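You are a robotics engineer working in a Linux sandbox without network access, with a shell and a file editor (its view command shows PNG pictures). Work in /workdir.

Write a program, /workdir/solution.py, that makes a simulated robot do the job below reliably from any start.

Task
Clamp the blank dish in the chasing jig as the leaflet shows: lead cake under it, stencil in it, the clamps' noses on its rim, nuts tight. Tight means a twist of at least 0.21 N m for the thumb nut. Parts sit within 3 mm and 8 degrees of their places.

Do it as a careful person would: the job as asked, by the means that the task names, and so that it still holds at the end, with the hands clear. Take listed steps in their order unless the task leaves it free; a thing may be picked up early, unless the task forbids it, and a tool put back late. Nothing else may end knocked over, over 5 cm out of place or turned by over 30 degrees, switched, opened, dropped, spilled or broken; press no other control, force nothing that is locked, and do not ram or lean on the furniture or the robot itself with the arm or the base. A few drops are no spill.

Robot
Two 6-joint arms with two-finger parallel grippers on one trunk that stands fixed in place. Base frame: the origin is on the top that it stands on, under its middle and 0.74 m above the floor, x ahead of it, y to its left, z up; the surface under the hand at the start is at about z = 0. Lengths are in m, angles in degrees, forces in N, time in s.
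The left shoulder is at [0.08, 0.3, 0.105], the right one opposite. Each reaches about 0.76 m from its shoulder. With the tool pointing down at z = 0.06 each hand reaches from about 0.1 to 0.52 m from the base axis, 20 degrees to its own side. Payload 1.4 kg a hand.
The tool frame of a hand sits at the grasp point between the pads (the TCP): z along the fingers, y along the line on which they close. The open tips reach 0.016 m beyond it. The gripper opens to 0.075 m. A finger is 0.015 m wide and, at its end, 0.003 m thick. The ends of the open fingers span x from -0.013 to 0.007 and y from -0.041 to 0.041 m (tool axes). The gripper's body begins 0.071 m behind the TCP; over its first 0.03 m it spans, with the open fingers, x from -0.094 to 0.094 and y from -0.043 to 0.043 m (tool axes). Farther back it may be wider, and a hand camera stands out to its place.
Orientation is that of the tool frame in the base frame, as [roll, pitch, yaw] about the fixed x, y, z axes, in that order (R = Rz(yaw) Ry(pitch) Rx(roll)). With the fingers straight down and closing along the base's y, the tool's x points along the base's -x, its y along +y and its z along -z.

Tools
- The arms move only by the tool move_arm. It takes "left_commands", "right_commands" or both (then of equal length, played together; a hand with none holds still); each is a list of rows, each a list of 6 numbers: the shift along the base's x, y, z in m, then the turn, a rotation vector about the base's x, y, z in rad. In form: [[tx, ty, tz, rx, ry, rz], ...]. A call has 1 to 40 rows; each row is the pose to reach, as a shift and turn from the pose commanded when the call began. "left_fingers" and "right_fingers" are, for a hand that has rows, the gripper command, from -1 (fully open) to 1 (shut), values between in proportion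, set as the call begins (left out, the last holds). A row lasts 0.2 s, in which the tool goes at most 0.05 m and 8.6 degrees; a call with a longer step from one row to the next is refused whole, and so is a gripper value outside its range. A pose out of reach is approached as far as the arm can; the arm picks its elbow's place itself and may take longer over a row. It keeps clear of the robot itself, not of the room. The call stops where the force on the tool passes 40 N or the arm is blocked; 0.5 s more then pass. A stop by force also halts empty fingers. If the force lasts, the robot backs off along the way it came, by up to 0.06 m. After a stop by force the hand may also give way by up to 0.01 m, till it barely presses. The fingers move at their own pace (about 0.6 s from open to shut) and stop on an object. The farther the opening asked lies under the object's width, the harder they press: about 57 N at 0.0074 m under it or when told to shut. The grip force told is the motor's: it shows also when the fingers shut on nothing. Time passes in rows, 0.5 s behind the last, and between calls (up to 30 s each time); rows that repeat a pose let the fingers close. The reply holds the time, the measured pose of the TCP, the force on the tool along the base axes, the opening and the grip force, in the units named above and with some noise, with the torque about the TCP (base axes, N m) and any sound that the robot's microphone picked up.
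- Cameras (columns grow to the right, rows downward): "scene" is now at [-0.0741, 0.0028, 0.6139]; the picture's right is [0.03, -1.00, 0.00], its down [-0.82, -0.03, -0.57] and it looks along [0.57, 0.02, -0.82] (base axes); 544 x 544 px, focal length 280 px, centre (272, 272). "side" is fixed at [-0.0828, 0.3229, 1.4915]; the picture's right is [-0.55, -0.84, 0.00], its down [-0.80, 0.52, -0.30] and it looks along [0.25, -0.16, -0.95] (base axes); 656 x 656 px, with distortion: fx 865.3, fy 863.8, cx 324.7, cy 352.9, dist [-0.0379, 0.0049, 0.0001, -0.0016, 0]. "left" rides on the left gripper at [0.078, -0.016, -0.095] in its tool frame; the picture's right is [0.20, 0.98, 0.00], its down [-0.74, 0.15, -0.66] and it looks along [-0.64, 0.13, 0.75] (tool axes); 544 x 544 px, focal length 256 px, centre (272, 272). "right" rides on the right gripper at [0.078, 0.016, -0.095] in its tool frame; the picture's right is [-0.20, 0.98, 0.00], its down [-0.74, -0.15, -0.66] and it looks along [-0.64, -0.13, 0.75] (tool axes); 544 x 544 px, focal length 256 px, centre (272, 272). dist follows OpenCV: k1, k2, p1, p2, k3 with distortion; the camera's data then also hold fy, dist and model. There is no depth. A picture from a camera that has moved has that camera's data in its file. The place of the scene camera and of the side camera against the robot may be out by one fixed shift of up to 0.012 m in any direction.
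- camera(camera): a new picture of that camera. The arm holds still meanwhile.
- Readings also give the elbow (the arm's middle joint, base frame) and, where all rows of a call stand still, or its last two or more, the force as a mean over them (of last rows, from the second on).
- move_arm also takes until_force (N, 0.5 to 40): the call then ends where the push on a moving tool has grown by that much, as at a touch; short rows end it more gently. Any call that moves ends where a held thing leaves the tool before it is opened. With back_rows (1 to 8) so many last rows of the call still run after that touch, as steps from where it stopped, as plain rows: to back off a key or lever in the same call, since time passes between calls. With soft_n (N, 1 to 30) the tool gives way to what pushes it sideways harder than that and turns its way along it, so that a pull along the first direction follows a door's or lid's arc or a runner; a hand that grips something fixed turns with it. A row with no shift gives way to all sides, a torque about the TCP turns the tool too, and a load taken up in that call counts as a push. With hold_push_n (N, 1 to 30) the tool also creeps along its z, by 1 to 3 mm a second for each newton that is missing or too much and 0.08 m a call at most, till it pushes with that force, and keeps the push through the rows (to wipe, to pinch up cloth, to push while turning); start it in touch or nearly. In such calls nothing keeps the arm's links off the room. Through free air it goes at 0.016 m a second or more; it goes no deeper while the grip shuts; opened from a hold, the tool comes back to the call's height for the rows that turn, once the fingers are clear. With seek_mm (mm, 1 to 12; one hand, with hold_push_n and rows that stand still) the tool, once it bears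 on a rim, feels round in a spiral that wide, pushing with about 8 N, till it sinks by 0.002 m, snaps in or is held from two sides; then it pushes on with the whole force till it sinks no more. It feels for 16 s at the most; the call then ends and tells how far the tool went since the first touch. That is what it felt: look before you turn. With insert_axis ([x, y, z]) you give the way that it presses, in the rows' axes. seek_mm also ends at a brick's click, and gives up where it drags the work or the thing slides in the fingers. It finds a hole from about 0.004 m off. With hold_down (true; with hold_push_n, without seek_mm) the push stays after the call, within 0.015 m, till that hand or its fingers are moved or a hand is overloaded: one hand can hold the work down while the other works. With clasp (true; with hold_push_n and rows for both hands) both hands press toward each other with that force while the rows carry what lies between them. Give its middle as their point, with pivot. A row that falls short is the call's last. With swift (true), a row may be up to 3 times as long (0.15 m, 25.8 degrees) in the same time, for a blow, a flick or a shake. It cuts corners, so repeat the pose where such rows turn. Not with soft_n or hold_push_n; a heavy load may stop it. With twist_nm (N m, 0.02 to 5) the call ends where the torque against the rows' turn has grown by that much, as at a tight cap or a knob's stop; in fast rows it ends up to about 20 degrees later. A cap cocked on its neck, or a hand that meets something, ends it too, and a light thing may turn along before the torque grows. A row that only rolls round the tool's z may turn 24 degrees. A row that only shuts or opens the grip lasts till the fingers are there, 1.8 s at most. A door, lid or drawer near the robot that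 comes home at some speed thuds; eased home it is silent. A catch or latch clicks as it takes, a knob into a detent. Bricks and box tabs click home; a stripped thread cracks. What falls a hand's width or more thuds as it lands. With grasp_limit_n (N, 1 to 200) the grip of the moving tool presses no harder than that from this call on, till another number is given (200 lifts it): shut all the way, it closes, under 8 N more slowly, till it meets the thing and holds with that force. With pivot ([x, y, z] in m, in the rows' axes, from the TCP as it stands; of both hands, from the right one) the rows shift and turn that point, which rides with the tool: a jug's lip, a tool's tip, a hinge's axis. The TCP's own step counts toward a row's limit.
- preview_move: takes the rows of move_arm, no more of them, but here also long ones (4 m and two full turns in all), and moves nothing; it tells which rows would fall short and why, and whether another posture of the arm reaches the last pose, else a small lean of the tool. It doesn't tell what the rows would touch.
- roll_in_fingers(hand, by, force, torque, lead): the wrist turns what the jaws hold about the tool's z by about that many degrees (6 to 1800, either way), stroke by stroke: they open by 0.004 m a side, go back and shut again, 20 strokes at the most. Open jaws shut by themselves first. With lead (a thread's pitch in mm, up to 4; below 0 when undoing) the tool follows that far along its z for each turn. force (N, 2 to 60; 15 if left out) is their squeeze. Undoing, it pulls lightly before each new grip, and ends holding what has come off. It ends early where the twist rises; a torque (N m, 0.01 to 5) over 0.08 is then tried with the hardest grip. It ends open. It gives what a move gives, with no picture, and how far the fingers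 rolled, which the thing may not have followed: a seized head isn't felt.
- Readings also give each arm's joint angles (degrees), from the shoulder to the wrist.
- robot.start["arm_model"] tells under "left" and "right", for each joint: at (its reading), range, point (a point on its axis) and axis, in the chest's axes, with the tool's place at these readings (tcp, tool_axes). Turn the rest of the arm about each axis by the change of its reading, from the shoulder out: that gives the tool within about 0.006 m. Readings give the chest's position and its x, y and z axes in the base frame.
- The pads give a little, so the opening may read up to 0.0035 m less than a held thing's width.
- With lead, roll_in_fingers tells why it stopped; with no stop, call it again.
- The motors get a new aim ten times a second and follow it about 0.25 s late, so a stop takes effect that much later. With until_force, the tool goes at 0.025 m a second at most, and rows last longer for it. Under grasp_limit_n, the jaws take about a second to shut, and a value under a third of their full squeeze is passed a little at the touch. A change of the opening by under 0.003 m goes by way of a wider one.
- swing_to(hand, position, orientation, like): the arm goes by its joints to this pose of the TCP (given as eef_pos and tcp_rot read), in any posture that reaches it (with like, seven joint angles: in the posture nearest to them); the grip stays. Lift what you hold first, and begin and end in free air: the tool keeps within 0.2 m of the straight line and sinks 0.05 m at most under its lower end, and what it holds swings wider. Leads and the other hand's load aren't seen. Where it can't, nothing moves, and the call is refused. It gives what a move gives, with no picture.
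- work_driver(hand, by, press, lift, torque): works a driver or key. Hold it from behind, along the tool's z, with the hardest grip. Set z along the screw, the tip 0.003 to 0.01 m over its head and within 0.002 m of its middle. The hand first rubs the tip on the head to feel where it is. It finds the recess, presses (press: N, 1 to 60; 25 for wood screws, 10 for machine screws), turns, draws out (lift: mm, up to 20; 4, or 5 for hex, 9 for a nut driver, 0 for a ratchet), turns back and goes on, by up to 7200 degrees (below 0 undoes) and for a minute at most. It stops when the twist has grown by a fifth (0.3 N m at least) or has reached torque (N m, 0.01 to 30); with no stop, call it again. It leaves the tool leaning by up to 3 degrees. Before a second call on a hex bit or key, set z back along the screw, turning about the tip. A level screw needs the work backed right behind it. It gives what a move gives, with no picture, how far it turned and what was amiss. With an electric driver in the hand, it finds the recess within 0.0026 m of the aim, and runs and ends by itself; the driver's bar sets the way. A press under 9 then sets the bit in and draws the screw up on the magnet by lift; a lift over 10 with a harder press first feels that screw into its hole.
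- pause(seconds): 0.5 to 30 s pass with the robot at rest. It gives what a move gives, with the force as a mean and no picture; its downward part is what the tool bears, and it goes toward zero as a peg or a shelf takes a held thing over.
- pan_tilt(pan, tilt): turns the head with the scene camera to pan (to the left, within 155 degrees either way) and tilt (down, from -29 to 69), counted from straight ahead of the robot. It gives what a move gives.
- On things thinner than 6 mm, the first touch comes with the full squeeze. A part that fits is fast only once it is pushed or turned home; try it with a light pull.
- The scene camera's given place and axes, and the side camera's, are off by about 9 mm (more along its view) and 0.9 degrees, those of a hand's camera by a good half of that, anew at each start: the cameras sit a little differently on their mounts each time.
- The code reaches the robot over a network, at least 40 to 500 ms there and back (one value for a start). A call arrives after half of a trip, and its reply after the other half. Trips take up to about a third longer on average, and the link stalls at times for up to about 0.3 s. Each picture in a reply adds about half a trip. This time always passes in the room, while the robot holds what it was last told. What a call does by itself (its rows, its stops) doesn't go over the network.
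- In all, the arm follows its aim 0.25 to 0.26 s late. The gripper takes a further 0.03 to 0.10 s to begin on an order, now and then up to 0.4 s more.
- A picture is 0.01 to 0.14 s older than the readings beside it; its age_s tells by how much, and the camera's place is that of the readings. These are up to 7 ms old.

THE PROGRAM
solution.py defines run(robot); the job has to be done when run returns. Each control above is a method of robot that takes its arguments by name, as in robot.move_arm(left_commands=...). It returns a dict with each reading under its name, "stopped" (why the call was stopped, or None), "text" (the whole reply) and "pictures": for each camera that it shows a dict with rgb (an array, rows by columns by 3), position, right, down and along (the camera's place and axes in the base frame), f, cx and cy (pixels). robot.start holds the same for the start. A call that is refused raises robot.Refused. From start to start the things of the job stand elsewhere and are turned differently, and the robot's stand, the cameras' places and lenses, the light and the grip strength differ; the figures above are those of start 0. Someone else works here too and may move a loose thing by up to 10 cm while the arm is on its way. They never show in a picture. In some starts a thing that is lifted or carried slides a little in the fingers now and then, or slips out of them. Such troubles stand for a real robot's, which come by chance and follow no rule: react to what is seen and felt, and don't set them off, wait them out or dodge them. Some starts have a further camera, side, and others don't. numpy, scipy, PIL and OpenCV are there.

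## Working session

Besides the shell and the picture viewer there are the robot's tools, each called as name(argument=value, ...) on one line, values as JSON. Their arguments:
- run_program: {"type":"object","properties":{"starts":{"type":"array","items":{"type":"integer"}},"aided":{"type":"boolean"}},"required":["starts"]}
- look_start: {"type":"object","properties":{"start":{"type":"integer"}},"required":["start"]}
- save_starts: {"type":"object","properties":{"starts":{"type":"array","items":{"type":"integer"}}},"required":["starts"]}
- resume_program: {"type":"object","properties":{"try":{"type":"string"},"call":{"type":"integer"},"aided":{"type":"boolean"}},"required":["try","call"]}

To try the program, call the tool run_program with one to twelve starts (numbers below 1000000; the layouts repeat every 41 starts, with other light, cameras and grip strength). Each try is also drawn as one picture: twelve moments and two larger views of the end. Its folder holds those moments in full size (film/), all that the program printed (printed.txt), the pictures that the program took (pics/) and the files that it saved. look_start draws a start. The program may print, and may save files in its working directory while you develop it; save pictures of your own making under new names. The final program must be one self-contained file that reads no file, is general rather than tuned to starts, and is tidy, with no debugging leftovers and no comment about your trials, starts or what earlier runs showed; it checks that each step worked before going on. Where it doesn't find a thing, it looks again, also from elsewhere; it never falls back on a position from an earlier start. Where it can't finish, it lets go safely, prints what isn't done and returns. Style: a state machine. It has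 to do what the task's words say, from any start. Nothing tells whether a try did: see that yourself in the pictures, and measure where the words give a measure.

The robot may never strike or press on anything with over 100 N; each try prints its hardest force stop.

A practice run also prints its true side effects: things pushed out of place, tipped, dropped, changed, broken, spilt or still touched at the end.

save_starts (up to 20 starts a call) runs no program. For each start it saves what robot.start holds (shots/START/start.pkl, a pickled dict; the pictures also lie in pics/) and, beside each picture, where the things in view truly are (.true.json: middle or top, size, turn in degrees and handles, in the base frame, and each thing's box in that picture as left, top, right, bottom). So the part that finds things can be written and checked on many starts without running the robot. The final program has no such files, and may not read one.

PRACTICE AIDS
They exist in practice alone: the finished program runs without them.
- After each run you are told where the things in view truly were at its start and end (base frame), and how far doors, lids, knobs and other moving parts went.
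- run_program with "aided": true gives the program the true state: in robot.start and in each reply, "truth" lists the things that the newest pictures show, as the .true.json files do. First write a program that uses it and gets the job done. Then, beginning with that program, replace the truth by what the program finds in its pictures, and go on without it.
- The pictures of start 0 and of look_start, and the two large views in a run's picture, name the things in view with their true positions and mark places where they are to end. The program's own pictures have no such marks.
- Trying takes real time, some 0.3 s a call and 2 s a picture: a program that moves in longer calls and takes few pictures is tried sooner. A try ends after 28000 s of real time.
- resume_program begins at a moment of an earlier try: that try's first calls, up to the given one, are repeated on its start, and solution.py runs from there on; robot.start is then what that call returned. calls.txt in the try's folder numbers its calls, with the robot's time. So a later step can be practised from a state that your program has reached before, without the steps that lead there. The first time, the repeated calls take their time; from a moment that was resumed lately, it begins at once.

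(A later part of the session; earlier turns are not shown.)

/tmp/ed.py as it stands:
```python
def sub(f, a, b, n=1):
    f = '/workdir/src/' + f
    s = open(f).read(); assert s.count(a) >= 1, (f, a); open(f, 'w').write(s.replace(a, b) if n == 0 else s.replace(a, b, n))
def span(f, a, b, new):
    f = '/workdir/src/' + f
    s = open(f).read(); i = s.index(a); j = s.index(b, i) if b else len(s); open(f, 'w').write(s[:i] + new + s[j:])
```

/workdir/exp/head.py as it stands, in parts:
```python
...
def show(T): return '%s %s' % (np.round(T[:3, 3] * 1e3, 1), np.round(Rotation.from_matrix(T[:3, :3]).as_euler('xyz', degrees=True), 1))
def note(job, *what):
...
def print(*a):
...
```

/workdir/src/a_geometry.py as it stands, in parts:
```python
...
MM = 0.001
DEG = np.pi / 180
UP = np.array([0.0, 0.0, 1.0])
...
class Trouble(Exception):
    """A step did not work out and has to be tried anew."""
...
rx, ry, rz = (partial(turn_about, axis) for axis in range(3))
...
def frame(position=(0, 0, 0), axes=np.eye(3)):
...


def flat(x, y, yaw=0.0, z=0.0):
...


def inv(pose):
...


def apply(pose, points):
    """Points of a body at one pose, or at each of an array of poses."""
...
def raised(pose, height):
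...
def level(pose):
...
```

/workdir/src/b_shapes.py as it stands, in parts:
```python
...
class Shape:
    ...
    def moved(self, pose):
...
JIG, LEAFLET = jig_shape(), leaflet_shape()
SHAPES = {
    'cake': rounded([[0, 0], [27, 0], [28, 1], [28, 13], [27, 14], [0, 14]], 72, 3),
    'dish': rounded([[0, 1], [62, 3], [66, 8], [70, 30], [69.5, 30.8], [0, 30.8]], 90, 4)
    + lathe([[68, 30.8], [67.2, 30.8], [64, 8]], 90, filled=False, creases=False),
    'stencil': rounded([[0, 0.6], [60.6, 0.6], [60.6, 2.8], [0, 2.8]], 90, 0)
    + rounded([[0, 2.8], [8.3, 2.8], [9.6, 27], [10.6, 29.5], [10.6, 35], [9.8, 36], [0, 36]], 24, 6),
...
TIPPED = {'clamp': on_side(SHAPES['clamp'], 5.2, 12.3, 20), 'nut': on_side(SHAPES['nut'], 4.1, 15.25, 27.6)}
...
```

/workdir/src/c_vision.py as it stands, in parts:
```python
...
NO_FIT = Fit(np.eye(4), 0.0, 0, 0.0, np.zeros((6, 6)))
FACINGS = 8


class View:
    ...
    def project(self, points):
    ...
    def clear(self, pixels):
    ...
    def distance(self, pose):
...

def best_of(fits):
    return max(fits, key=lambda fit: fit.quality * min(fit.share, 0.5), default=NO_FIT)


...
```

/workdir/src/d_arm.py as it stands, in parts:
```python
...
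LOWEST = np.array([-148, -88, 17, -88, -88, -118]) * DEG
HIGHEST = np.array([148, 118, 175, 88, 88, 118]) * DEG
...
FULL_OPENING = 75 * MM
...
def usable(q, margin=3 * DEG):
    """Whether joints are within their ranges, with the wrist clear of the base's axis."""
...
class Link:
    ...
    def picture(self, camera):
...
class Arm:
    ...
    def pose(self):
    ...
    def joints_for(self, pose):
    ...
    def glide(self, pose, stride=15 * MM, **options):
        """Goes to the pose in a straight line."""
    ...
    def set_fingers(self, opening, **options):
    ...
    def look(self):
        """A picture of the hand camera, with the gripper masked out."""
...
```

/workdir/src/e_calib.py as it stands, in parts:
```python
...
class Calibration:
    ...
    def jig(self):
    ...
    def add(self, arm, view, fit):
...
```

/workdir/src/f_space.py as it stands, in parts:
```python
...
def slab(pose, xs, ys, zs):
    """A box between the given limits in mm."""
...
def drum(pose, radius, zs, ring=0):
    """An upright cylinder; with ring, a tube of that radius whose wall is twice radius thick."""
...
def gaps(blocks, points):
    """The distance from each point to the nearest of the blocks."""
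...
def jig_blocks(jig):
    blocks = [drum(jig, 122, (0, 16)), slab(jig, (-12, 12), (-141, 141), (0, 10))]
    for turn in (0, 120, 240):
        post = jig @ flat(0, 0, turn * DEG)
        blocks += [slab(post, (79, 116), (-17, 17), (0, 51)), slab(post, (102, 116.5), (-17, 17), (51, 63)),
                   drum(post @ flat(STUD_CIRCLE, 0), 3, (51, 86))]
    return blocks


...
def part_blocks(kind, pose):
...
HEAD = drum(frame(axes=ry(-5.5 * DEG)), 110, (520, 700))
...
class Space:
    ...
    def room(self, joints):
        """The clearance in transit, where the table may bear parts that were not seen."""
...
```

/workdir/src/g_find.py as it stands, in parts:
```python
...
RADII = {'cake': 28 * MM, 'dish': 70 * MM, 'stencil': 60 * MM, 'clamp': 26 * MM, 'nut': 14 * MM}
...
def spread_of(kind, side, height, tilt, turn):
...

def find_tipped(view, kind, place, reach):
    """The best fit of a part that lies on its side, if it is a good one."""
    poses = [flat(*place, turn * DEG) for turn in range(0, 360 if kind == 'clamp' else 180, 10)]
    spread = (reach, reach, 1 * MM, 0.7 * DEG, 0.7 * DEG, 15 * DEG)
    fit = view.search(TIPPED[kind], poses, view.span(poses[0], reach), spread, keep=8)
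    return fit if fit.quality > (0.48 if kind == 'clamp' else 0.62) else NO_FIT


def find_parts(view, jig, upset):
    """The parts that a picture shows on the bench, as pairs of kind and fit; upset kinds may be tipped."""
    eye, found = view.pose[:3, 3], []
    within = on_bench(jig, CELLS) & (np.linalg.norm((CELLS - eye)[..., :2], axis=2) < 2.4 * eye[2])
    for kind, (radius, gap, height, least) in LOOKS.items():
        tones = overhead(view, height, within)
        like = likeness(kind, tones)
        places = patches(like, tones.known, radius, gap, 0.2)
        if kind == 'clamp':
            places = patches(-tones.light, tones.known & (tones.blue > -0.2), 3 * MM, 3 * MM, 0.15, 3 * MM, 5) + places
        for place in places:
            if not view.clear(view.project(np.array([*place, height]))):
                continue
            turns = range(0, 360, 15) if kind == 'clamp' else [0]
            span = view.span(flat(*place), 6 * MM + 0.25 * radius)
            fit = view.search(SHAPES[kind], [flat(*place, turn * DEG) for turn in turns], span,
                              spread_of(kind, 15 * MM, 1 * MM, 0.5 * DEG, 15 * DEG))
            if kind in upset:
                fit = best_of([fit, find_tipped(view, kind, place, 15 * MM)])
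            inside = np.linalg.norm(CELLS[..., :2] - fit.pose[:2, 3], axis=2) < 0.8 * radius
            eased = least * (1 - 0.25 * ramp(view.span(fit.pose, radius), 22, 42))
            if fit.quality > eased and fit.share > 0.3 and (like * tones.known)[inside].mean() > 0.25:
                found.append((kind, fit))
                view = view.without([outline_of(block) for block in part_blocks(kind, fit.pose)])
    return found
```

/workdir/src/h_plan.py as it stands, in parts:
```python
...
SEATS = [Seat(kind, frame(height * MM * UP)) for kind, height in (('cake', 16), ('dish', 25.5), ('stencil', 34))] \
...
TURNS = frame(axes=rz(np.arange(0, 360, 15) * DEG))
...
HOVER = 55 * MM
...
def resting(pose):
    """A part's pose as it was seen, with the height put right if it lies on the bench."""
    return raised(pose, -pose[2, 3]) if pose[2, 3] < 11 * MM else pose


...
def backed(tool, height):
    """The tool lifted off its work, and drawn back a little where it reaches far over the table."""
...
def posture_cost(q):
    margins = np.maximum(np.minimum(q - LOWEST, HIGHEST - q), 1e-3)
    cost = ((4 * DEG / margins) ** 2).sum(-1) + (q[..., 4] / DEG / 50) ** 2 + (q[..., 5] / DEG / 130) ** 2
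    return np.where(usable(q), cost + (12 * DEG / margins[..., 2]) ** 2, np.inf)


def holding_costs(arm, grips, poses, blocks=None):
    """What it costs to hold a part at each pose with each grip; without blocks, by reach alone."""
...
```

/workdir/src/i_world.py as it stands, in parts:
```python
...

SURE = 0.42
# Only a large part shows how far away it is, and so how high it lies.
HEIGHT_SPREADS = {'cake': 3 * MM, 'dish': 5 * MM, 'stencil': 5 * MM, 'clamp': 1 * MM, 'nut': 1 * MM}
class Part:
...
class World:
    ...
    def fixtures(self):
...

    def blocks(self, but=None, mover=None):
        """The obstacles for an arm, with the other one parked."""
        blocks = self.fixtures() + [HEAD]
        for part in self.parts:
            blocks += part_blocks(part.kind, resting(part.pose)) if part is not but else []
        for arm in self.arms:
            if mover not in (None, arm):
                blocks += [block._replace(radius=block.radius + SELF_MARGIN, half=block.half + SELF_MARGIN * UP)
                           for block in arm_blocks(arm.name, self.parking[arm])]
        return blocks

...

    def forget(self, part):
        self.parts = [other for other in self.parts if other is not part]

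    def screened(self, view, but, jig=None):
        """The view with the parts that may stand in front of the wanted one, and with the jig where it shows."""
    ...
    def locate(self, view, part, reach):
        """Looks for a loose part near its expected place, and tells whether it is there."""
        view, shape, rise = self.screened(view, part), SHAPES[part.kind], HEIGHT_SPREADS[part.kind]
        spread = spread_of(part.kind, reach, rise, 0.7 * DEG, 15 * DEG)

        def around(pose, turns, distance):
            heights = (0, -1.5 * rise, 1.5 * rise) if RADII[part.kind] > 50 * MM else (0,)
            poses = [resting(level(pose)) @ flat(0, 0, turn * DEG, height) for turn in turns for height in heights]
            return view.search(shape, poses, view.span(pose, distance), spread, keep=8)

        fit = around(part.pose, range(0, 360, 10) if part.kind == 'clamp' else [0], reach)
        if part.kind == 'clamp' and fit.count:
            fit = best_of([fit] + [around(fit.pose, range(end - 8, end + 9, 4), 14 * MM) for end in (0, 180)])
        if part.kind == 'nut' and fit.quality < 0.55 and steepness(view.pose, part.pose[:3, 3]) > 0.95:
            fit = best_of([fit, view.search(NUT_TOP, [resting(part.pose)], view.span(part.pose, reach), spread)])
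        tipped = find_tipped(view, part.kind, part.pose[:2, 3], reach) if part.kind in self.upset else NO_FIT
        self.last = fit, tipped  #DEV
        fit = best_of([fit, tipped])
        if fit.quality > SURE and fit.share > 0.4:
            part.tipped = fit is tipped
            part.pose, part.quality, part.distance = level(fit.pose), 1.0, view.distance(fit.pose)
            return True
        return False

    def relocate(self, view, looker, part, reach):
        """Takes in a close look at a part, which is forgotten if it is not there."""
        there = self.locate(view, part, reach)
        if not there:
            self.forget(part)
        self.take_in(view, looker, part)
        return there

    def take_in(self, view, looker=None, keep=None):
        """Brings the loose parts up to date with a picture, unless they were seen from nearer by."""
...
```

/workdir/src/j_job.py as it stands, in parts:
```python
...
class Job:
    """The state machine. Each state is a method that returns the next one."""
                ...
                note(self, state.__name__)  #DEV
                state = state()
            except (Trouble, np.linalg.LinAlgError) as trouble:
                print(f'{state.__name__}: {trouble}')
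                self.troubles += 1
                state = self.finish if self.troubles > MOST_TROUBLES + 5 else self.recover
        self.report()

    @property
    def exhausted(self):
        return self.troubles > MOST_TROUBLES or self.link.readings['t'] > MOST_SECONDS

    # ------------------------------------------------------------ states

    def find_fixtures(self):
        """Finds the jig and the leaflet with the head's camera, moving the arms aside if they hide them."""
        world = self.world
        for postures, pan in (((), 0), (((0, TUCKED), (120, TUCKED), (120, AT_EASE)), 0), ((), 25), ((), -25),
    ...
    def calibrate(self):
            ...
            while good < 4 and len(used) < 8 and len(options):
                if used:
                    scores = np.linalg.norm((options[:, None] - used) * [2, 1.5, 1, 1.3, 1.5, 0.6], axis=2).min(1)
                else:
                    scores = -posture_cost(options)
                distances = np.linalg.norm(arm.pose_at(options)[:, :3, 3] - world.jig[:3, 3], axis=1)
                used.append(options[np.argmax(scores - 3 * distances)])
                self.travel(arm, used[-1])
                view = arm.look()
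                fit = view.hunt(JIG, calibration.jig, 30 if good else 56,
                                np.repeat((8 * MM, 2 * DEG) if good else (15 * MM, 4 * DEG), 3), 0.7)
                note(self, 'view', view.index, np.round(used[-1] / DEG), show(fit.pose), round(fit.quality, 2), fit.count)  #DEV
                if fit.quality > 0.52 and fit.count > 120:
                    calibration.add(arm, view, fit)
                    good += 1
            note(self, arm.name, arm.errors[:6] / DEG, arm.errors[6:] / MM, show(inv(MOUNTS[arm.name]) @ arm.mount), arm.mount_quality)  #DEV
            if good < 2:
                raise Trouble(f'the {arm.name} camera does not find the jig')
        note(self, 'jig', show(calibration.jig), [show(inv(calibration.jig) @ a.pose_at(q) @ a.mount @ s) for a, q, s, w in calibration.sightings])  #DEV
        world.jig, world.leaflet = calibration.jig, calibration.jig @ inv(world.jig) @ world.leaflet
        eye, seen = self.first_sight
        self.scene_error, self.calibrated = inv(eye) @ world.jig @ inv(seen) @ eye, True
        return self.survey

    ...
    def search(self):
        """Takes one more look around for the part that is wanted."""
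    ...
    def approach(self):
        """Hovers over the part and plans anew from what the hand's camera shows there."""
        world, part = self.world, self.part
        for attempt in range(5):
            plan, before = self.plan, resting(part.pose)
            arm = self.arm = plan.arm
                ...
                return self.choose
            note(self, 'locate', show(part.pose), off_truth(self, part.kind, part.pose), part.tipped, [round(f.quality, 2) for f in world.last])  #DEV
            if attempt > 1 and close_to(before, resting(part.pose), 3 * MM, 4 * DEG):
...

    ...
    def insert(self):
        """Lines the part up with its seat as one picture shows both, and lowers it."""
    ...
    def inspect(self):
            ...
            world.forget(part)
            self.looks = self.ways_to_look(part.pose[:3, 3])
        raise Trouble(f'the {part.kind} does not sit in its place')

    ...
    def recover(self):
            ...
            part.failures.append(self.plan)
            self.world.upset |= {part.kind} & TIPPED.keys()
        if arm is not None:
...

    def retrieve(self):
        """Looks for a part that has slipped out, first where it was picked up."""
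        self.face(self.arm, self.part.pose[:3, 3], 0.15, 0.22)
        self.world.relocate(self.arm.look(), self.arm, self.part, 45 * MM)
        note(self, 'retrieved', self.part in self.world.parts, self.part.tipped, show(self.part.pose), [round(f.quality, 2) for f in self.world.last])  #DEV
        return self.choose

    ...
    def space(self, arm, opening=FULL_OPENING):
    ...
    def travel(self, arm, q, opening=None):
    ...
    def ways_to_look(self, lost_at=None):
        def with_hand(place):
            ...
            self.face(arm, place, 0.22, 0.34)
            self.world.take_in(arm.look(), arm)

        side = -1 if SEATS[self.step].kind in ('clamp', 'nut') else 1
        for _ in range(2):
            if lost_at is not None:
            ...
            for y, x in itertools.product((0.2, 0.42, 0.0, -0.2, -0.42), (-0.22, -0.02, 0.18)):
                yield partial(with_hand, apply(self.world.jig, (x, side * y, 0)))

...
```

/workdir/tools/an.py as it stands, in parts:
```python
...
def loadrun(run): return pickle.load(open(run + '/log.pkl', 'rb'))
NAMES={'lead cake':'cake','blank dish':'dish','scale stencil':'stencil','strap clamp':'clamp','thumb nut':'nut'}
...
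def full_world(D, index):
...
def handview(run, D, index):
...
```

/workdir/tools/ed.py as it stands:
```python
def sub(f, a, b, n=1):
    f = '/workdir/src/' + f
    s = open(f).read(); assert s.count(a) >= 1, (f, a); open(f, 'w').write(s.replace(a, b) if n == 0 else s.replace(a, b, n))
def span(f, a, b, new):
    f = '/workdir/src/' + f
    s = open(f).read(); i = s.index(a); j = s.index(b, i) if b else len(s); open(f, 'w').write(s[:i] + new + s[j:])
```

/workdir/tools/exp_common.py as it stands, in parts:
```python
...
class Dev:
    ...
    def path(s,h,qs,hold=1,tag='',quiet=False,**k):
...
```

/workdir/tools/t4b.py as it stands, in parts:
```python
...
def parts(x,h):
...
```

```bash
cd /workdir && cp -r src old/src_ctx9a && python3 - <<'P'
import sys; sys.path.insert(0,'tools')
from ed import *
# 1. posture cost and carry
sub('h_plan.py', """    margins = np.maximum(np.minimum(q - LOWEST, HIGHEST - q), 1e-3)
    cost = ((4 * DEG / margins) ** 2).sum(-1) + (q[..., 4] / DEG / 50) ** 2 + (q[..., 5] / DEG / 130) ** 2
""", """    margins = np.maximum(np.minimum(q - LOWEST, HIGHEST - q), 3 * DEG)
    cost = ((3 * DEG / (margins - 2 * DEG)) ** 2).sum(-1) + (q[..., 4] / DEG / 50) ** 2 + (q[..., 5] / DEG / 130) ** 2
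""")
sub('j_job.py', """        costs = holding_costs(arm, [grip], poses, world.blocks(part, arm))[0] \\
            + holding_costs(arm, [grip._replace(tool=inv(self.hold))], poses)[0]
""", """        low, high = arm.joints_for(poses @ inv(self.hold)), arm.joints_for(backed(poses @ inv(self.hold), HOVER))
        costs = holding_costs(arm, [grip], poses, world.blocks(part, arm))[0] + np.minimum(posture_cost(low), 12)
        costs[~(usable(low, 1.5 * DEG) & usable(high, 0.5 * DEG))] = np.inf
""")
# 2. fallen parts
sub('f_space.py', "blocks = [drum(jig, 122, (0, 16)), slab(", "blocks = [drum(jig, 122, (0, 14)), drum(jig, 34, (0, 16)), slab(")
span('g_find.py', 'def find_tipped', 'def find_parts', '''def find_tipped(view, kind, place, reach, floor=0.0):
    """The best fit of a part that lies on its side, if it is a good one."""
    if kind not in TIPPED:
        return NO_FIT
    poses = [flat(*place, turn * DEG, floor) for turn in range(0, 360 if kind == 'clamp' else 180, 10)]
    spread = (reach, reach, 1 * MM, 0.7 * DEG, 0.7 * DEG, 15 * DEG)
    fit = view.search(TIPPED[kind], poses, view.span(poses[0], reach), spread, keep=8)
    return fit if fit.quality > (0.48 if kind == 'clamp' else 0.62) else NO_FIT


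def floors_near(blocks, place, reach):
    """The heights of the bench and of the blocks' tops around a place."""
    heights = np.arange(0, 70) * MM
    spots = np.r_[place, 0] + (rz(np.arange(0, 360, 20) * DEG)[:, None, :, 0] * np.linspace(0, reach, 5)[:, None])
    floors = ((gaps(blocks, spots[..., None, :] + heights[:, None] * UP) < 0.5 * MM) * heights).max(-1)
    floors, counts = np.unique(floors, return_counts=True)
    return floors[counts > 3]


def find_fallen(view, kind, place, reach, blocks):
    """Fits of a part that is tipped, lies on one of the blocks or leans against it, each with how it lies."""
    floors, found = floors_near(blocks, place, reach + RADII[kind]), []
    turns = np.arange(0, 360, 10 if kind == 'clamp' else 45) * DEG
    for floor in floors:
        poses, span = frame((*place, floor), rz(turns)), view.span(flat(*place, 0, floor), reach)
        found.append((find_tipped(view, kind, place, reach, floor), 'tipped'))
        if floors.any():
            spread = spread_of(kind, reach, 1 * MM, 0.7 * DEG, 15 * DEG)
            found.append((view.search(SHAPES[kind], poses if kind == 'clamp' else poses[:1], span, spread, keep=8), 'level'))
        if floor < floors.max():
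            poses = np.vstack([poses @ frame(RADII[kind] * abs(np.sin(tilt)) * UP, ry(tilt))
                               for tilt in np.array([-24, -10, 10, 24]) * DEG])
            fit = view.search(SHAPES[kind], poses, span, spread_of(kind, reach, 3 * MM, 6 * DEG, 15 * DEG), keep=12)
            found.append((fit._replace(quality=fit.quality - 0.1), 'leaning'))
    return [(fit, lie) for fit, lie in found if borne(blocks, (TIPPED if lie == 'tipped' else SHAPES)[kind], fit.pose)]


def borne(blocks, shape, pose):
    """Whether a part at that pose lies flat on the bench or touches a block, without sinking into either."""
    points = apply(pose, shape.rows[:, :3])
    gap = gaps(blocks, points).min()
    return min(gap, points[:, 2].min()) > -4 * MM and min(gap, pose[2, 3]) < 4 * MM


''')
sub('h_plan.py', '''    """A part's pose as it was seen, with the height put right if it lies on the bench."""
    return raised(pose, -pose[2, 3]) if pose[2, 3] < 11 * MM else pose
''', '''    """A part's pose as it was seen, with the height put right if it lies flat on the bench."""
    return raised(pose, -pose[2, 3]) if pose[2, 3] < 11 * MM and pose[2, 2] == 1 else pose
''')
sub('i_world.py', """        blocks = self.fixtures() + [HEAD]
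        for part in self.parts:
            blocks += part_blocks(part.kind, resting(part.pose)) if part is not but else []
        for arm in self.arms:
""", """        blocks = self.fixtures() + self.part_blocks(but) + [HEAD]
        for arm in self.arms:
""")
sub('i_world.py', """    def blocks(self, but=None, mover=None):""", """    def part_blocks(self, but=None):
        return [block for part in self.parts if part is not but for block in part_blocks(part.kind, resting(part.pose))]

    def blocks(self, but=None, mover=None):""")
sub('i_world.py', """    def forget(self, part):""", """    def lacks(self, kind):
        return sum(part.kind == kind for part in self.parts) < sum(seat.kind == kind for seat in SEATS)

    def forget(self, part):""")
span('i_world.py', "        tipped = find_tipped(view", "    def relocate", '''        found = [(fit, 'level')]
        if part.kind in self.upset:
            found += self.fallen(view, part.kind, [part.pose[:2, 3]], reach, part)
        self.last = [(round(fit.quality, 2), lie) for fit, lie in found if fit.count]  #DEV
        fit, lie = max(found, key=lambda option: merit(option[0]))
        if fit.quality > SURE and fit.share > 0.4:
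            part.note_sight(fit, lie, view)
            return True
        return False

    def fallen(self, view, kind, places, reach, but=None):
        view, blocks = copy.copy(view), jig_blocks(self.jig) + self.part_blocks(but)
        view.screens = view.screens + JIG.moved(self.jig).solids
        return [option for place in places for option in find_fallen(view, kind, place, reach, blocks)]

    def sift(self, view, kind, middle):
        """Searches around a place for a part that has fallen onto the jig or onto another part."""
        places = middle + np.array(list(itertools.product(range(-3, 4), range(-3, 4), [0]))) * 40 * MM
        near = gaps(jig_blocks(self.jig) + self.part_blocks(), places) < RADII[kind] + 20 * MM
        found = self.fallen(self.screened(view, None), kind, places[near & view.clear(view.project(places)), :2], 24 * MM)
        fit, lie = max(found + [(NO_FIT, 'level')], key=lambda option: merit(option[0]))
        self.last = sorted([(round(merit(fit), 2), round(fit.quality, 2), lie, show(fit.pose)) for fit, lie in found])[::-1][:4]  #DEV
        if fit.quality > 0.6 and fit.share > 0.4:
            self.parts.append(Part(kind, fit, view.distance(fit.pose)))
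            self.parts[-1].note_sight(fit, lie, view)

''')
sub('i_world.py', """    @property
    def worth(self):""", """    def note_sight(self, fit, lie, view):
        self.pose, self.tipped = fit.pose if lie == 'leaning' else level(fit.pose), lie == 'tipped'
        self.quality, self.distance = 1.0, view.distance(fit.pose)

    @property
    def worth(self):""")
sub('c_vision.py', """def best_of(fits):
    return max(fits, key=lambda fit: fit.quality * min(fit.share, 0.5), default=NO_FIT)
""", """def merit(fit):
    return fit.quality * min(fit.share, 0.5)


def best_of(fits):
    return max(fits, key=merit, default=NO_FIT)
""")
sub('j_job.py', "self.world.upset |= {part.kind} & TIPPED.keys()", "self.world.upset.add(part.kind)")
sub('j_job.py', "[round(f.quality, 2) for f in world.last]", "world.last")
sub('j_job.py', "[round(f.quality, 2) for f in self.world.last]", "self.world.last")
sub('j_job.py', '''        """Looks for a part that has slipped out, first where it was picked up."""
''', '''        """Looks for a part that has slipped out, where it was picked up and then where the hand stopped."""
''')
sub('j_job.py', """self.world.last)  #DEV
        return self.choose

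    def finish""", """self.world.last)  #DEV
        return self.search if self.world.lacks(self.part.kind) else self.choose

    def finish""")
sub('j_job.py', """            self.world.take_in(arm.look(), arm)

        side = -1 if SEATS[self.step].kind in ('clamp', 'nut') else 1
""", """            view = arm.look()
            world.take_in(view, arm)
            if kind in world.upset and world.lacks(kind):
                world.sift(view, kind, place)
                note(self, 'sift', view.index, world.last)  #DEV

        world, kind = self.world, SEATS[self.step].kind
        side = -1 if kind in ('clamp', 'nut') else 1
""")
sub('j_job.py', "apply(self.world.jig, (x, side * y, 0))", "apply(world.jig, (x, side * y, 0))")
sub('j_job.py', "self.ways_to_look(part.pose[:3, 3])", "self.ways_to_look(part.pose[:3, 3] * [1, 1, 0])")
P
grep -n "note_sight\|part_blocks" src/*.py | head -20; export OMP_NUM_THREADS=1 OPENBLAS_NUM_THREADS=1; (timeout 550 python3 tools/t15.py $(seq 0 14) > v/t15a.txt &  timeout 550 python3 tools/t15.py $(seq 15 30) > v/t15b.txt; wait); cat v/t15a.txt v/t15b.txt
```

```text
src/f_space.py:53:def part_blocks(kind, pose):
src/g_find.py:151:                view = view.without([outline_of(block) for block in part_blocks(kind, fit.pose)])
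src/i_world.py:15:    def note_sight(self, fit, lie, view):
src/i_world.py:38:    def part_blocks(self, but=None):
src/i_world.py:39:        return [block for part in self.parts if part is not but for block in part_blocks(part.kind, resting(part.pose))]
src/i_world.py:43:        blocks = self.fixtures() + self.part_blocks(but) + [HEAD]
src/i_world.py:96:            part.note_sight(fit, lie, view)
src/i_world.py:101:        view, blocks = copy.copy(view), jig_blocks(self.jig) + self.part_blocks(but)
src/i_world.py:108:        near = gaps(jig_blocks(self.jig) + self.part_blocks(), places) < RADII[kind] + 20 * MM
src/i_world.py:114:            self.parts[-1].note_sight(fit, lie, view)
0 ca:l0/3 di:l9/1 st:l10/1 cl:r20/5 cl:r20/6 cl:r10/3 nu:r20/4 [l20 150] nu:l10/3 [l0 202] nu:r10/2 [r0 202] 9s
1 ca:l0/2 di:l9/1 st:l42/17 cl:l10/3 cl:l0/4 cl:r-20/27>l10 nu:l10/2 [l5 210] nu:l10/2 [l0 202] nu:l10/2 [l0 210] 8s
2 ca:r10/3 di:r9/1 st:r28/7 cl:r10/2 cl:r0/2 cl:r0/3 nu:r10/1 [r0 202] nu:r0/1 [r0 202] nu:r28/6 [r0 202] 5s
3 ca:l0/2 di:l9/1 st:l0/2 cl:r28/9 cl:r-10/6 (DRAG 38 vs inf) NONE-clamp[ 0.12 -0.21] nu:r-20/6 [l15 135] nu:r20/4 [l0 202] nu:r10/1 [r0 202] 12s
4 ca:l0/2 di:l9/1 st:l20/3 cl:r0/10>l10 cl:r0/10>l0 cl:r10/4 nu:l10/2 [l5 210] nu:l10/2 [l0 210] nu:r20/4 [l0 202] 9s
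5 ca:l35/12 di:l9/1 st:l48/20>l0 cl:l10/3 cl:l0/3 cl:l0/4 nu:l20/4 [l10 157] nu:l10/2 [l0 210] nu:l0/3 [l0 210] 7s
6 ca:l35/12 di:l9/1 st:l20/3 cl:l10/4 cl:l0/3 (DRAG 23 vs inf) NONE-clamp[0.23 0.  ] nu:l10/2 [l5 210] nu:l10/2 [l0 202] nu:l10/2 [l0 202] 13s
7 ca:l10/2 di:l9/1 st:l28/6 cl:l10/3 cl:l0/3 cl:r0/10>l0 nu:l10/2 [l0 202] nu:l0/2 [l0 210] nu:l-10/9 [l0 202] 10s
8 ca:l10/3 di:l9/1 st:l-10/3 cl:r10/3 cl:r10/3 cl:r-10/11>r0 nu:r-10/3 [r10 165] nu:r10/2 [l0 210] nu:r0/2 [r0 202] 8s
9 ca:l10/3 di:l9/1 st:l20/3 cl:r0/10>r10 cl:r0/3 ? nu:r-10/3 [r5 210] nu:l10/2 [l0 210] nu:r20/5 [r0 202] 7s
10 ca:l0/2 di:l9/1 st:l0/1 cl:l10/3 cl:l-10/5 cl:r10/17>l0 nu:l0/1 [l0 210] nu:l0/2 [l0 202] nu:l10/3 [l0 90] 8s
11 ca:r20/5 di:r9/1 st:l28/6 cl:r10/2 cl:r0/3 cl:r0/4 nu:r10/1 [r0 210] nu:r0/4 [r0 202] nu:r-10/14 [r0 210] 7s
12 ca:l0/2 di:l9/1 st:l10/1 cl:l10/3 cl:l0/3 cl:l0/3 nu:l10/2 [l0 210] nu:l0/2 [l0 202] nu:l10/2 [l0 210] 6s
13 ca:l0/2 di:l9/1 st:l0/1 cl:l10/3 cl:l0/16>l-10 cl:r-10/12>l0 nu:l0/2 [l0 202] nu:l10/3 [l0 90] nu:r-10/3 [l0 202] 13s
14 ca:l0/2 di:l9/1 st:l20/4 cl:r28/8 cl:r-10/6 cl:r10/7 nu:l20/4 [l15 142] nu:r20/4 [l0 202] nu:r10/2 [r0 202] 9s
15 ca:l28/10 di:l9/1 (DRAG 36 vs inf) NONE-stencil[0.77 0.32] cl:l10/3 cl:l10/4 cl:l20/6 nu:l10/2 [l5 210] nu:l10/2 [l0 202] nu:l-30/16 [l0 210] 10s
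16 ca:l0/2 di:l9/1 st:l35/11 cl:l10/4 cl:l0/3 cl:r20/7 nu:l10/2 [l5 210] nu:l0/2 [l0 202] nu:l0/2 [l0 202] 7s
17 ca:l0/2 di:l9/1 st:l0/1 cl:l0/5 cl:l-10/4 cl:l-20/8 nu:l10/2 [l0 202] nu:r0/9>l0 [l0 210] nu:r-20/9 [l0 202] 11s
18 ca:l0/2 di:l9/1 st:l10/1 cl:r0/10>l10 cl:r0/10>l0 cl:r20/14>l0 nu:l10/2 [l5 210] nu:l28/7 [l0 202] nu:r-10/3 [l0 202] 12s
19 ca:r28/8 di:r9/1 st:r28/7 cl:r10/3 cl:r0/3 cl:r28/20>r0 nu:r10/2 [r0 202] nu:r0/2 [r0 202] nu:r-40/30 [r0 210] 8s
20 ca:l20/4 di:l9/1 (DRAG 36 vs inf) NONE-stencil[0.75 0.47] cl:l20/5 cl:l10/4 cl:l-30/15>l0 nu:l20/4 [l15 150] nu:l10/2 [l0 202] nu:l20/5 [l0 202] 8s
21 ca:l0/2 di:l9/1 st:l28/6 cl:r0/10>l10 cl:r-20/16>l0 cl:r28/21>r10 nu:l10/2 [l5 210] nu:l-10/4 [l0 210] nu:r-10/3 [l0 202] 9s
22 ca:l0/2 di:l9/1 st:l10/1 cl:l10/3 cl:l0/4 cl:l20/5 nu:l10/2 [l0 202] nu:l10/2 [l0 202] nu:l10/2 [l0 202] 6s
23 ca:l-10/4 di:l9/1 st:l42/16 cl:l10/3 cl:l0/3 cl:r0/9>l0 nu:l10/2 [l5 210] nu:l0/2 [l0 202] nu:l0/3 [l0 202] 10s
24 ca:l0/2 di:l9/1 st:l10/1 cl:l20/5 cl:l0/3 cl:r0/3 nu:r20/4 [l25 150] nu:r20/4 [l0 202] nu:r10/1 [r0 202] 6s
25 ca:l0/2 di:l9/1 st:l28/6 cl:l20/5 cl:r0/10>l0 cl:r10/2 nu:r28/7 [l15 135] nu:r20/4 [l0 202] nu:r10/2 [r0 202] 9s
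26 ca:l0/2 di:l9/1 st:l28/7 cl:l10/5 cl:l10/3 cl:r20/7 nu:l10/2 [l0 202] nu:l0/2 [l0 210] nu:l10/2 [l0 202] 7s
27 ca:l-10/3 di:l9/1 st:l0/1 cl:l10/4 cl:l0/3 cl:r0/13>l0 nu:l10/2 [l0 202] nu:l0/2 [l0 210] nu:l-10/3 [l0 202] 9s
28 ca:l10/3 di:l9/1 st:l-10/3 cl:l10/3 cl:l-10/4 cl:l-30/30>l0 nu:l10/2 [l0 202] nu:l0/2 [l0 202] nu:l-20/6 [l0 202] 9s
29 ca:l0/2 di:l9/1 st:l28/6 cl:r0/10>l10 cl:r0/10>l0 cl:r10/3 nu:l20/4 [l5 210] nu:l20/4 [l0 210] nu:r10/2 [r0 210] 11s
30 ca:l0/2 di:l9/1 st:l10/1 cl:r28/8 cl:l0/3 cl:r10/11>r10 nu:l20/4 [l20 142] nu:r20/4 [l0 202] nu:r10/2 [r0 202] 8s
```

```bash
cd /workdir && python3 - <<'P'
import sys; sys.path.insert(0,'tools')
from ed import *
sub('h_plan.py', "pose[2, 2] == 1 else", "pose[2, 2] > 0.99999 else")
sub('g_find.py', """    gap = gaps(blocks, points).min()
    return min(gap, points[:, 2].min()) > -4 * MM and min(gap, pose[2, 3]) < 4 * MM
""", """    gap, lies_flat = gaps(blocks, points).min(), pose[2, 3] < 4 * MM and pose[2, 2] > 0.995
    return min(gap, points[:, 2].min()) > -4 * MM and (gap < 4 * MM or lies_flat)
""")
P
cat > exp/xdrop.py <<'P'

DROP_STEPS = DROPS
_carry, _search = Job.carry, Job.search
def x_truth(self, kind, place):
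    return [(np.round(apply(inv(self.world.jig), np.array(t['centre'])) * 1e3).tolist(), t['tilt']) for t in self.link.log[-1][2].get('truth', []) if NAMES.get(t['name']) == kind and np.linalg.norm(np.array(t['centre'])[:2] - place[:2]) < 0.12]
def x_carry(self):
    self.dropped = getattr(self, 'dropped', set())
    world, arm, part = self.world, self.arm, self.part
    if self.step in self.dropped or self.step not in DROP_STEPS: return _carry(self)
    rng = np.random.default_rng(int(abs(world.jig[0, 3]) * 1e6) + self.step)
    toward = np.arctan2(*(inv(world.jig) @ part.origin)[1::-1, 3])
    for _ in range(60):
        angle, radius = toward + rng.uniform(-1, 1), rng.uniform(0.03 + RADII[part.kind], 0.118 + RADII[part.kind] * 0.7)
        poses = world.jig @ flat(radius * np.cos(angle), radius * np.sin(angle), 0, 0.0) @ TURNS
        for height in (0.06, 0.08, 0.10):
            tools = raised(poses, height) @ inv(self.hold); q = arm.joints_for(tools)
            c = posture_cost(q) + np.abs(q - arm.joints).sum(1) + rng.uniform(0, 1, len(q))
            ok = np.isfinite(c)
            if ok.any(): c[ok] += np.where(self.space(arm).room(q[ok]) > 0.008, 0, np.inf)
            if np.isfinite(c.min()): break
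        if np.isfinite(c.min()): break
    else: return _carry(self)
    self.dropped.add(self.step); self.searches = 0
    self.travel(arm, q[c.argmin()])
    self.drop_place = poses[0][:3, 3]
    arm.set_fingers(FULL_OPENING if part.kind != 'dish' else 0.03)
    self.link.picture(arm.name)
    print('DROP', part.kind, np.round(radius * 1e3), height, x_truth(self, part.kind, self.drop_place))
    arm.load = None
    arm.glide(raised(arm.pose, 0.02)); arm.set_fingers(0)
    self.plan = self.plan._replace(grip=self.plan.grip._replace(width=0.02))
    raise Trouble('dropped')
def x_search(self):
    self.searches = getattr(self, 'searches', 0) + 1
    if self.searches > 2 and self.step in getattr(self, 'dropped', ()):
        print('LOST', SEATS[self.step].kind)
        if self.step < 3: return self.finish
        p = Part(SEATS[self.step].kind, NO_FIT._replace(pose=self.world.jig @ SEATS[self.step].pose), 1); p.seat = self.step; p.tightenings = 2
        self.world.parts.append(p); self.looks, self.searches = None, 0
        return self.choose
    state = _search(self)
    if hasattr(self, 'drop_place'): note(self, 'truth', x_truth(self, SEATS[self.step].kind, self.drop_place))
    return state
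def x_tighten(self):
    self.part.tightenings = 2
    return self.choose
x_carry.__name__, x_search.__name__ = 'carry', 'search'
Job.carry, Job.search, Job.tighten = x_carry, x_search, x_tighten
P
cat > tools/fs1.py <<'P'
import sys; sys.path.insert(0,'tools')
from an import *
import time
for run in sys.argv[1:]:
    D=loadrun(run); done=0; last=-99
    for v in D['views']:
        if v['name']=='scene': continue
        w,st=full_world(D,v['index'])
        if w.jig is None or st['state'] in('calibrate','find_fixtures') or st['hold'] is not None or v['width']<0.07: continue
        view=handview(run,D,v['index']); p=view.project(w.jig[:3,3])
        if not view.clear(p) or view.distance(w.jig)>0.35 or v['index']<last+90: continue
        last=v['index']
        kind='clamp' if st['step'] in (2,3,4,5) else 'nut' if st['step'] and st['step']>5 else 'cake'
        t0=time.process_time(); w.sift(view,kind,w.jig[:3,3])
        print(run,v['index'],st['state'],st['step'],kind,'%.2f'%view.distance(w.jig),'%.0fs'%(time.process_time()-t0),w.last[:2],flush=True)
P
export OMP_NUM_THREADS=1 OPENBLAS_NUM_THREADS=1; (timeout 400 python3 tools/fs1.py runs/025_start27 > v/a.txt 2>&1 &  timeout 400 python3 tools/fs1.py runs/025_start2 > v/b.txt 2>&1; wait); cat v/a.txt v/b.txt
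```

```text
Traceback (most recent call last):
  File "/workdir/tools/fs1.py", line 14, in <module>
    t0=time.process_time(); w.sift(view,kind,w.jig[:3,3])
                            ~~~~~~^^^^^^^^^^^^^^^^^^^^^^^
  File "S", line 1509, in sift
  File "S", line 1503, in fallen
  File "S", line 1118, in find_fallen
KeyError: 'cake'
Traceback (most recent call last):
  File "/workdir/tools/fs1.py", line 14, in <module>
    t0=time.process_time(); w.sift(view,kind,w.jig[:3,3])
                            ~~~~~~^^^^^^^^^^^^^^^^^^^^^^^
  File "S", line 1509, in sift
  File "S", line 1503, in fallen
  File "S", line 1118, in find_fallen
KeyError: 'cake'
```

```bash
cd /workdir && python3 - <<'P'
import sys; sys.path.insert(0,'tools')
from ed import *
sub('g_find.py', """    return [(fit, lie) for fit, lie in found if borne(blocks, (TIPPED if lie == 'tipped' else SHAPES)[kind], fit.pose)]
""", """    return [(fit, lie) for fit, lie in found
            if fit.quality > SURE and borne(blocks, (TIPPED if lie == 'tipped' else SHAPES)[kind], fit.pose)]
""")
sub('i_world.py', "SURE = 0.42\n", "")
sub('c_vision.py', "FACINGS = 8\n", "FACINGS = 8\nSURE = 0.42\n")
P
export OMP_NUM_THREADS=1 OPENBLAS_NUM_THREADS=1; (timeout 400 python3 tools/fs1.py runs/025_start27 > v/a.txt 2>&1 &  timeout 400 python3 tools/fs1.py runs/025_start2 > v/b.txt 2>&1; wait); cat v/a.txt v/b.txt
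```

```text
Traceback (most recent call last):
  File "/workdir/tools/fs1.py", line 14, in <module>
    t0=time.process_time(); w.sift(view,kind,w.jig[:3,3])
                            ~~~~~~^^^^^^^^^^^^^^^^^^^^^^^
  File "S", line 1512, in sift
NameError: name 'show' is not defined
Traceback (most recent call last):
  File "/workdir/tools/fs1.py", line 14, in <module>
    t0=time.process_time(); w.sift(view,kind,w.jig[:3,3])
                            ~~~~~~^^^^^^^^^^^^^^^^^^^^^^^
  File "S", line 1512, in sift
NameError: name 'show' is not defined
```

```bash
cd /workdir && echo "S.show = show" >> tools/an.py
export OMP_NUM_THREADS=1 OPENBLAS_NUM_THREADS=1; (timeout 300 python3 tools/fs1.py runs/025_start27 > v/a.txt 2>&1 &  timeout 300 python3 tools/fs1.py runs/025_start2 > v/b.txt 2>&1; wait); cat v/a.txt v/b.txt
```

```text
runs/025_start27 22 survey None cake 0.31 36s [(0.48, 0.96, 'level', '[331.7 209.9  13.3] [ 0.  -0.1 -0. ]'), (0.48, 0.96, 'level', '[331.6 209.6  13.4] [ 0.  -0.1 -0. ]')]
runs/025_start27 183 approach 5 clamp 0.28 161s [(0.45, 0.9, 'level', '[455.5 122.6   0. ] [   0.2   -0.  -100.3]'), (0.45, 0.9, 'level', '[455.5 122.5  -0. ] [   0.2   -0.  -100.2]')]
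runs/025_start27 279 approach 8 nut 0.29 44s [(0.47, 0.95, 'tipped', '[449.4 238.7  14. ] [ -0.1  -0.  158.8]'), (0.46, 0.92, 'tipped', '[441.  241.8  36. ] [  0.1  -0.  159.1]')]
runs/025_start27 449 tighten None cake 0.23 27s [(0.21, 0.42, 'leaning', '[311.3 197.3  56.5] [  -1.4   28.7 -135.1]'), (0.19, 0.47, 'level', '[283.2 162.1  68. ] [-0. -0.  0.]')]
runs/025_start2 22 survey None cake 0.32 36s [(0.45, 0.91, 'level', '[ 336.9 -246.7   13.8] [-0.1  0.  -0. ]'), (0.45, 0.91, 'level', '[ 336.8 -248.9   13.2] [0.  0.1 0. ]')]
runs/025_start2 118 approach 3 clamp 0.20 110s [(0.39, 0.78, 'tipped', '[ 448.2 -257.6   51.2] [   0.    -0.  -174.8]'), (0.36, 0.72, 'leaning', '[ 403.7 -223.1   45.6] [ 16.6 -28.4 154. ]')]
runs/025_start2 282 approach 8 nut 0.28 55s [(0.45, 0.9, 'tipped', '[ 404.8 -249.8   57.1] [  0.    0.  -14.4]'), (0.44, 0.88, 'tipped', '[ 272.2 -172.3   14. ] [-0.1 -0.  29.5]')]
runs/025_start2 454 tighten None cake 0.22 23s [(0.27, 0.53, 'leaning', '[ 328.6 -347.1   27.1] [  3.1  31.7 -89.8]'), (0.22, 0.45, 'level', '[ 340.8 -262.7   35.4] [0.1 0.  0. ]')]
runs/025_start2 554 tighten None cake 0.25 38s [(0.35, 0.71, 'leaning', '[ 347.6 -346.9   28.3] [ -7.6  30.5 -90.5]'), (0.32, 0.64, 'leaning', '[ 358.2 -294.9   56.7] [  0.3  24.6 -45. ]')]
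runs/025_start2 656 tighten None cake 0.21 24s []
```

```bash
cd /workdir && cat tools/sv.py; python3 tools/sv.py runs/025_start27:22,183,279 runs/025_start2:118,282,554
```

```text
import sys; sys.path.insert(0,'/workdir/tools')
from an import *
ims=[]
for a in sys.argv[1:]:
    run,idx=a.split(':'); run='/workdir/runs/'+run; D=loadrun(run)
    for i in idx.split(','):
        im=cv2.imread(picfile(run,D,int(i))); cv2.putText(im,run.split('/')[-1]+':'+i,(5,530),0,0.6,(0,255,0),2); ims.append(im)
n=3 if len(ims)>4 else 2
while len(ims)%n: ims.append(np.zeros_like(ims[0]))
cv2.imwrite('/workdir/v/m.png',np.vstack([np.hstack(ims[i:i+n]) for i in range(0,len(ims),n)]))Traceback (most recent call last):
  File "/workdir/tools/sv.py", line 5, in <module>
    run,idx=a.split(':'); run='/workdir/runs/'+run; D=loadrun(run)
                                                      ~~~~~~~^^^^^
  File "/workdir/tools/an.py", line 42, in loadrun
    def loadrun(run): return pickle.load(open(run + '/log.pkl', 'rb'))
                                         ~~~~^^^^^^^^^^^^^^^^^^^^^^^^
FileNotFoundError: [Errno 2] No such file or directory: '/workdir/runs/runs/025_start27/log.pkl'
```

View /workdir/v/m.png

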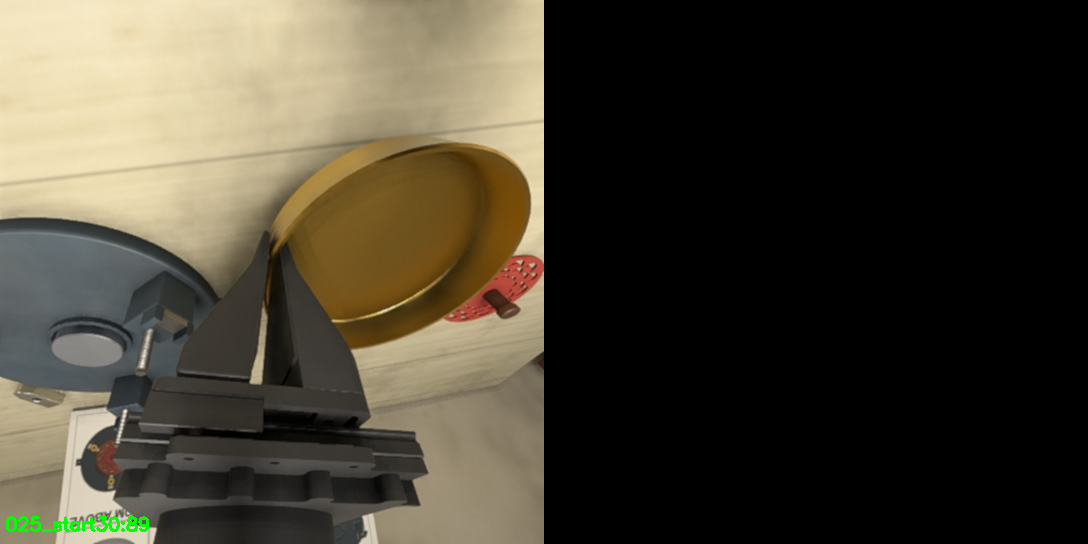

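```bash
cd /workdir && python3 tools/sv.py 025_start27:22,183,279 025_start2:118,282,554
```

```text
(no output)
```

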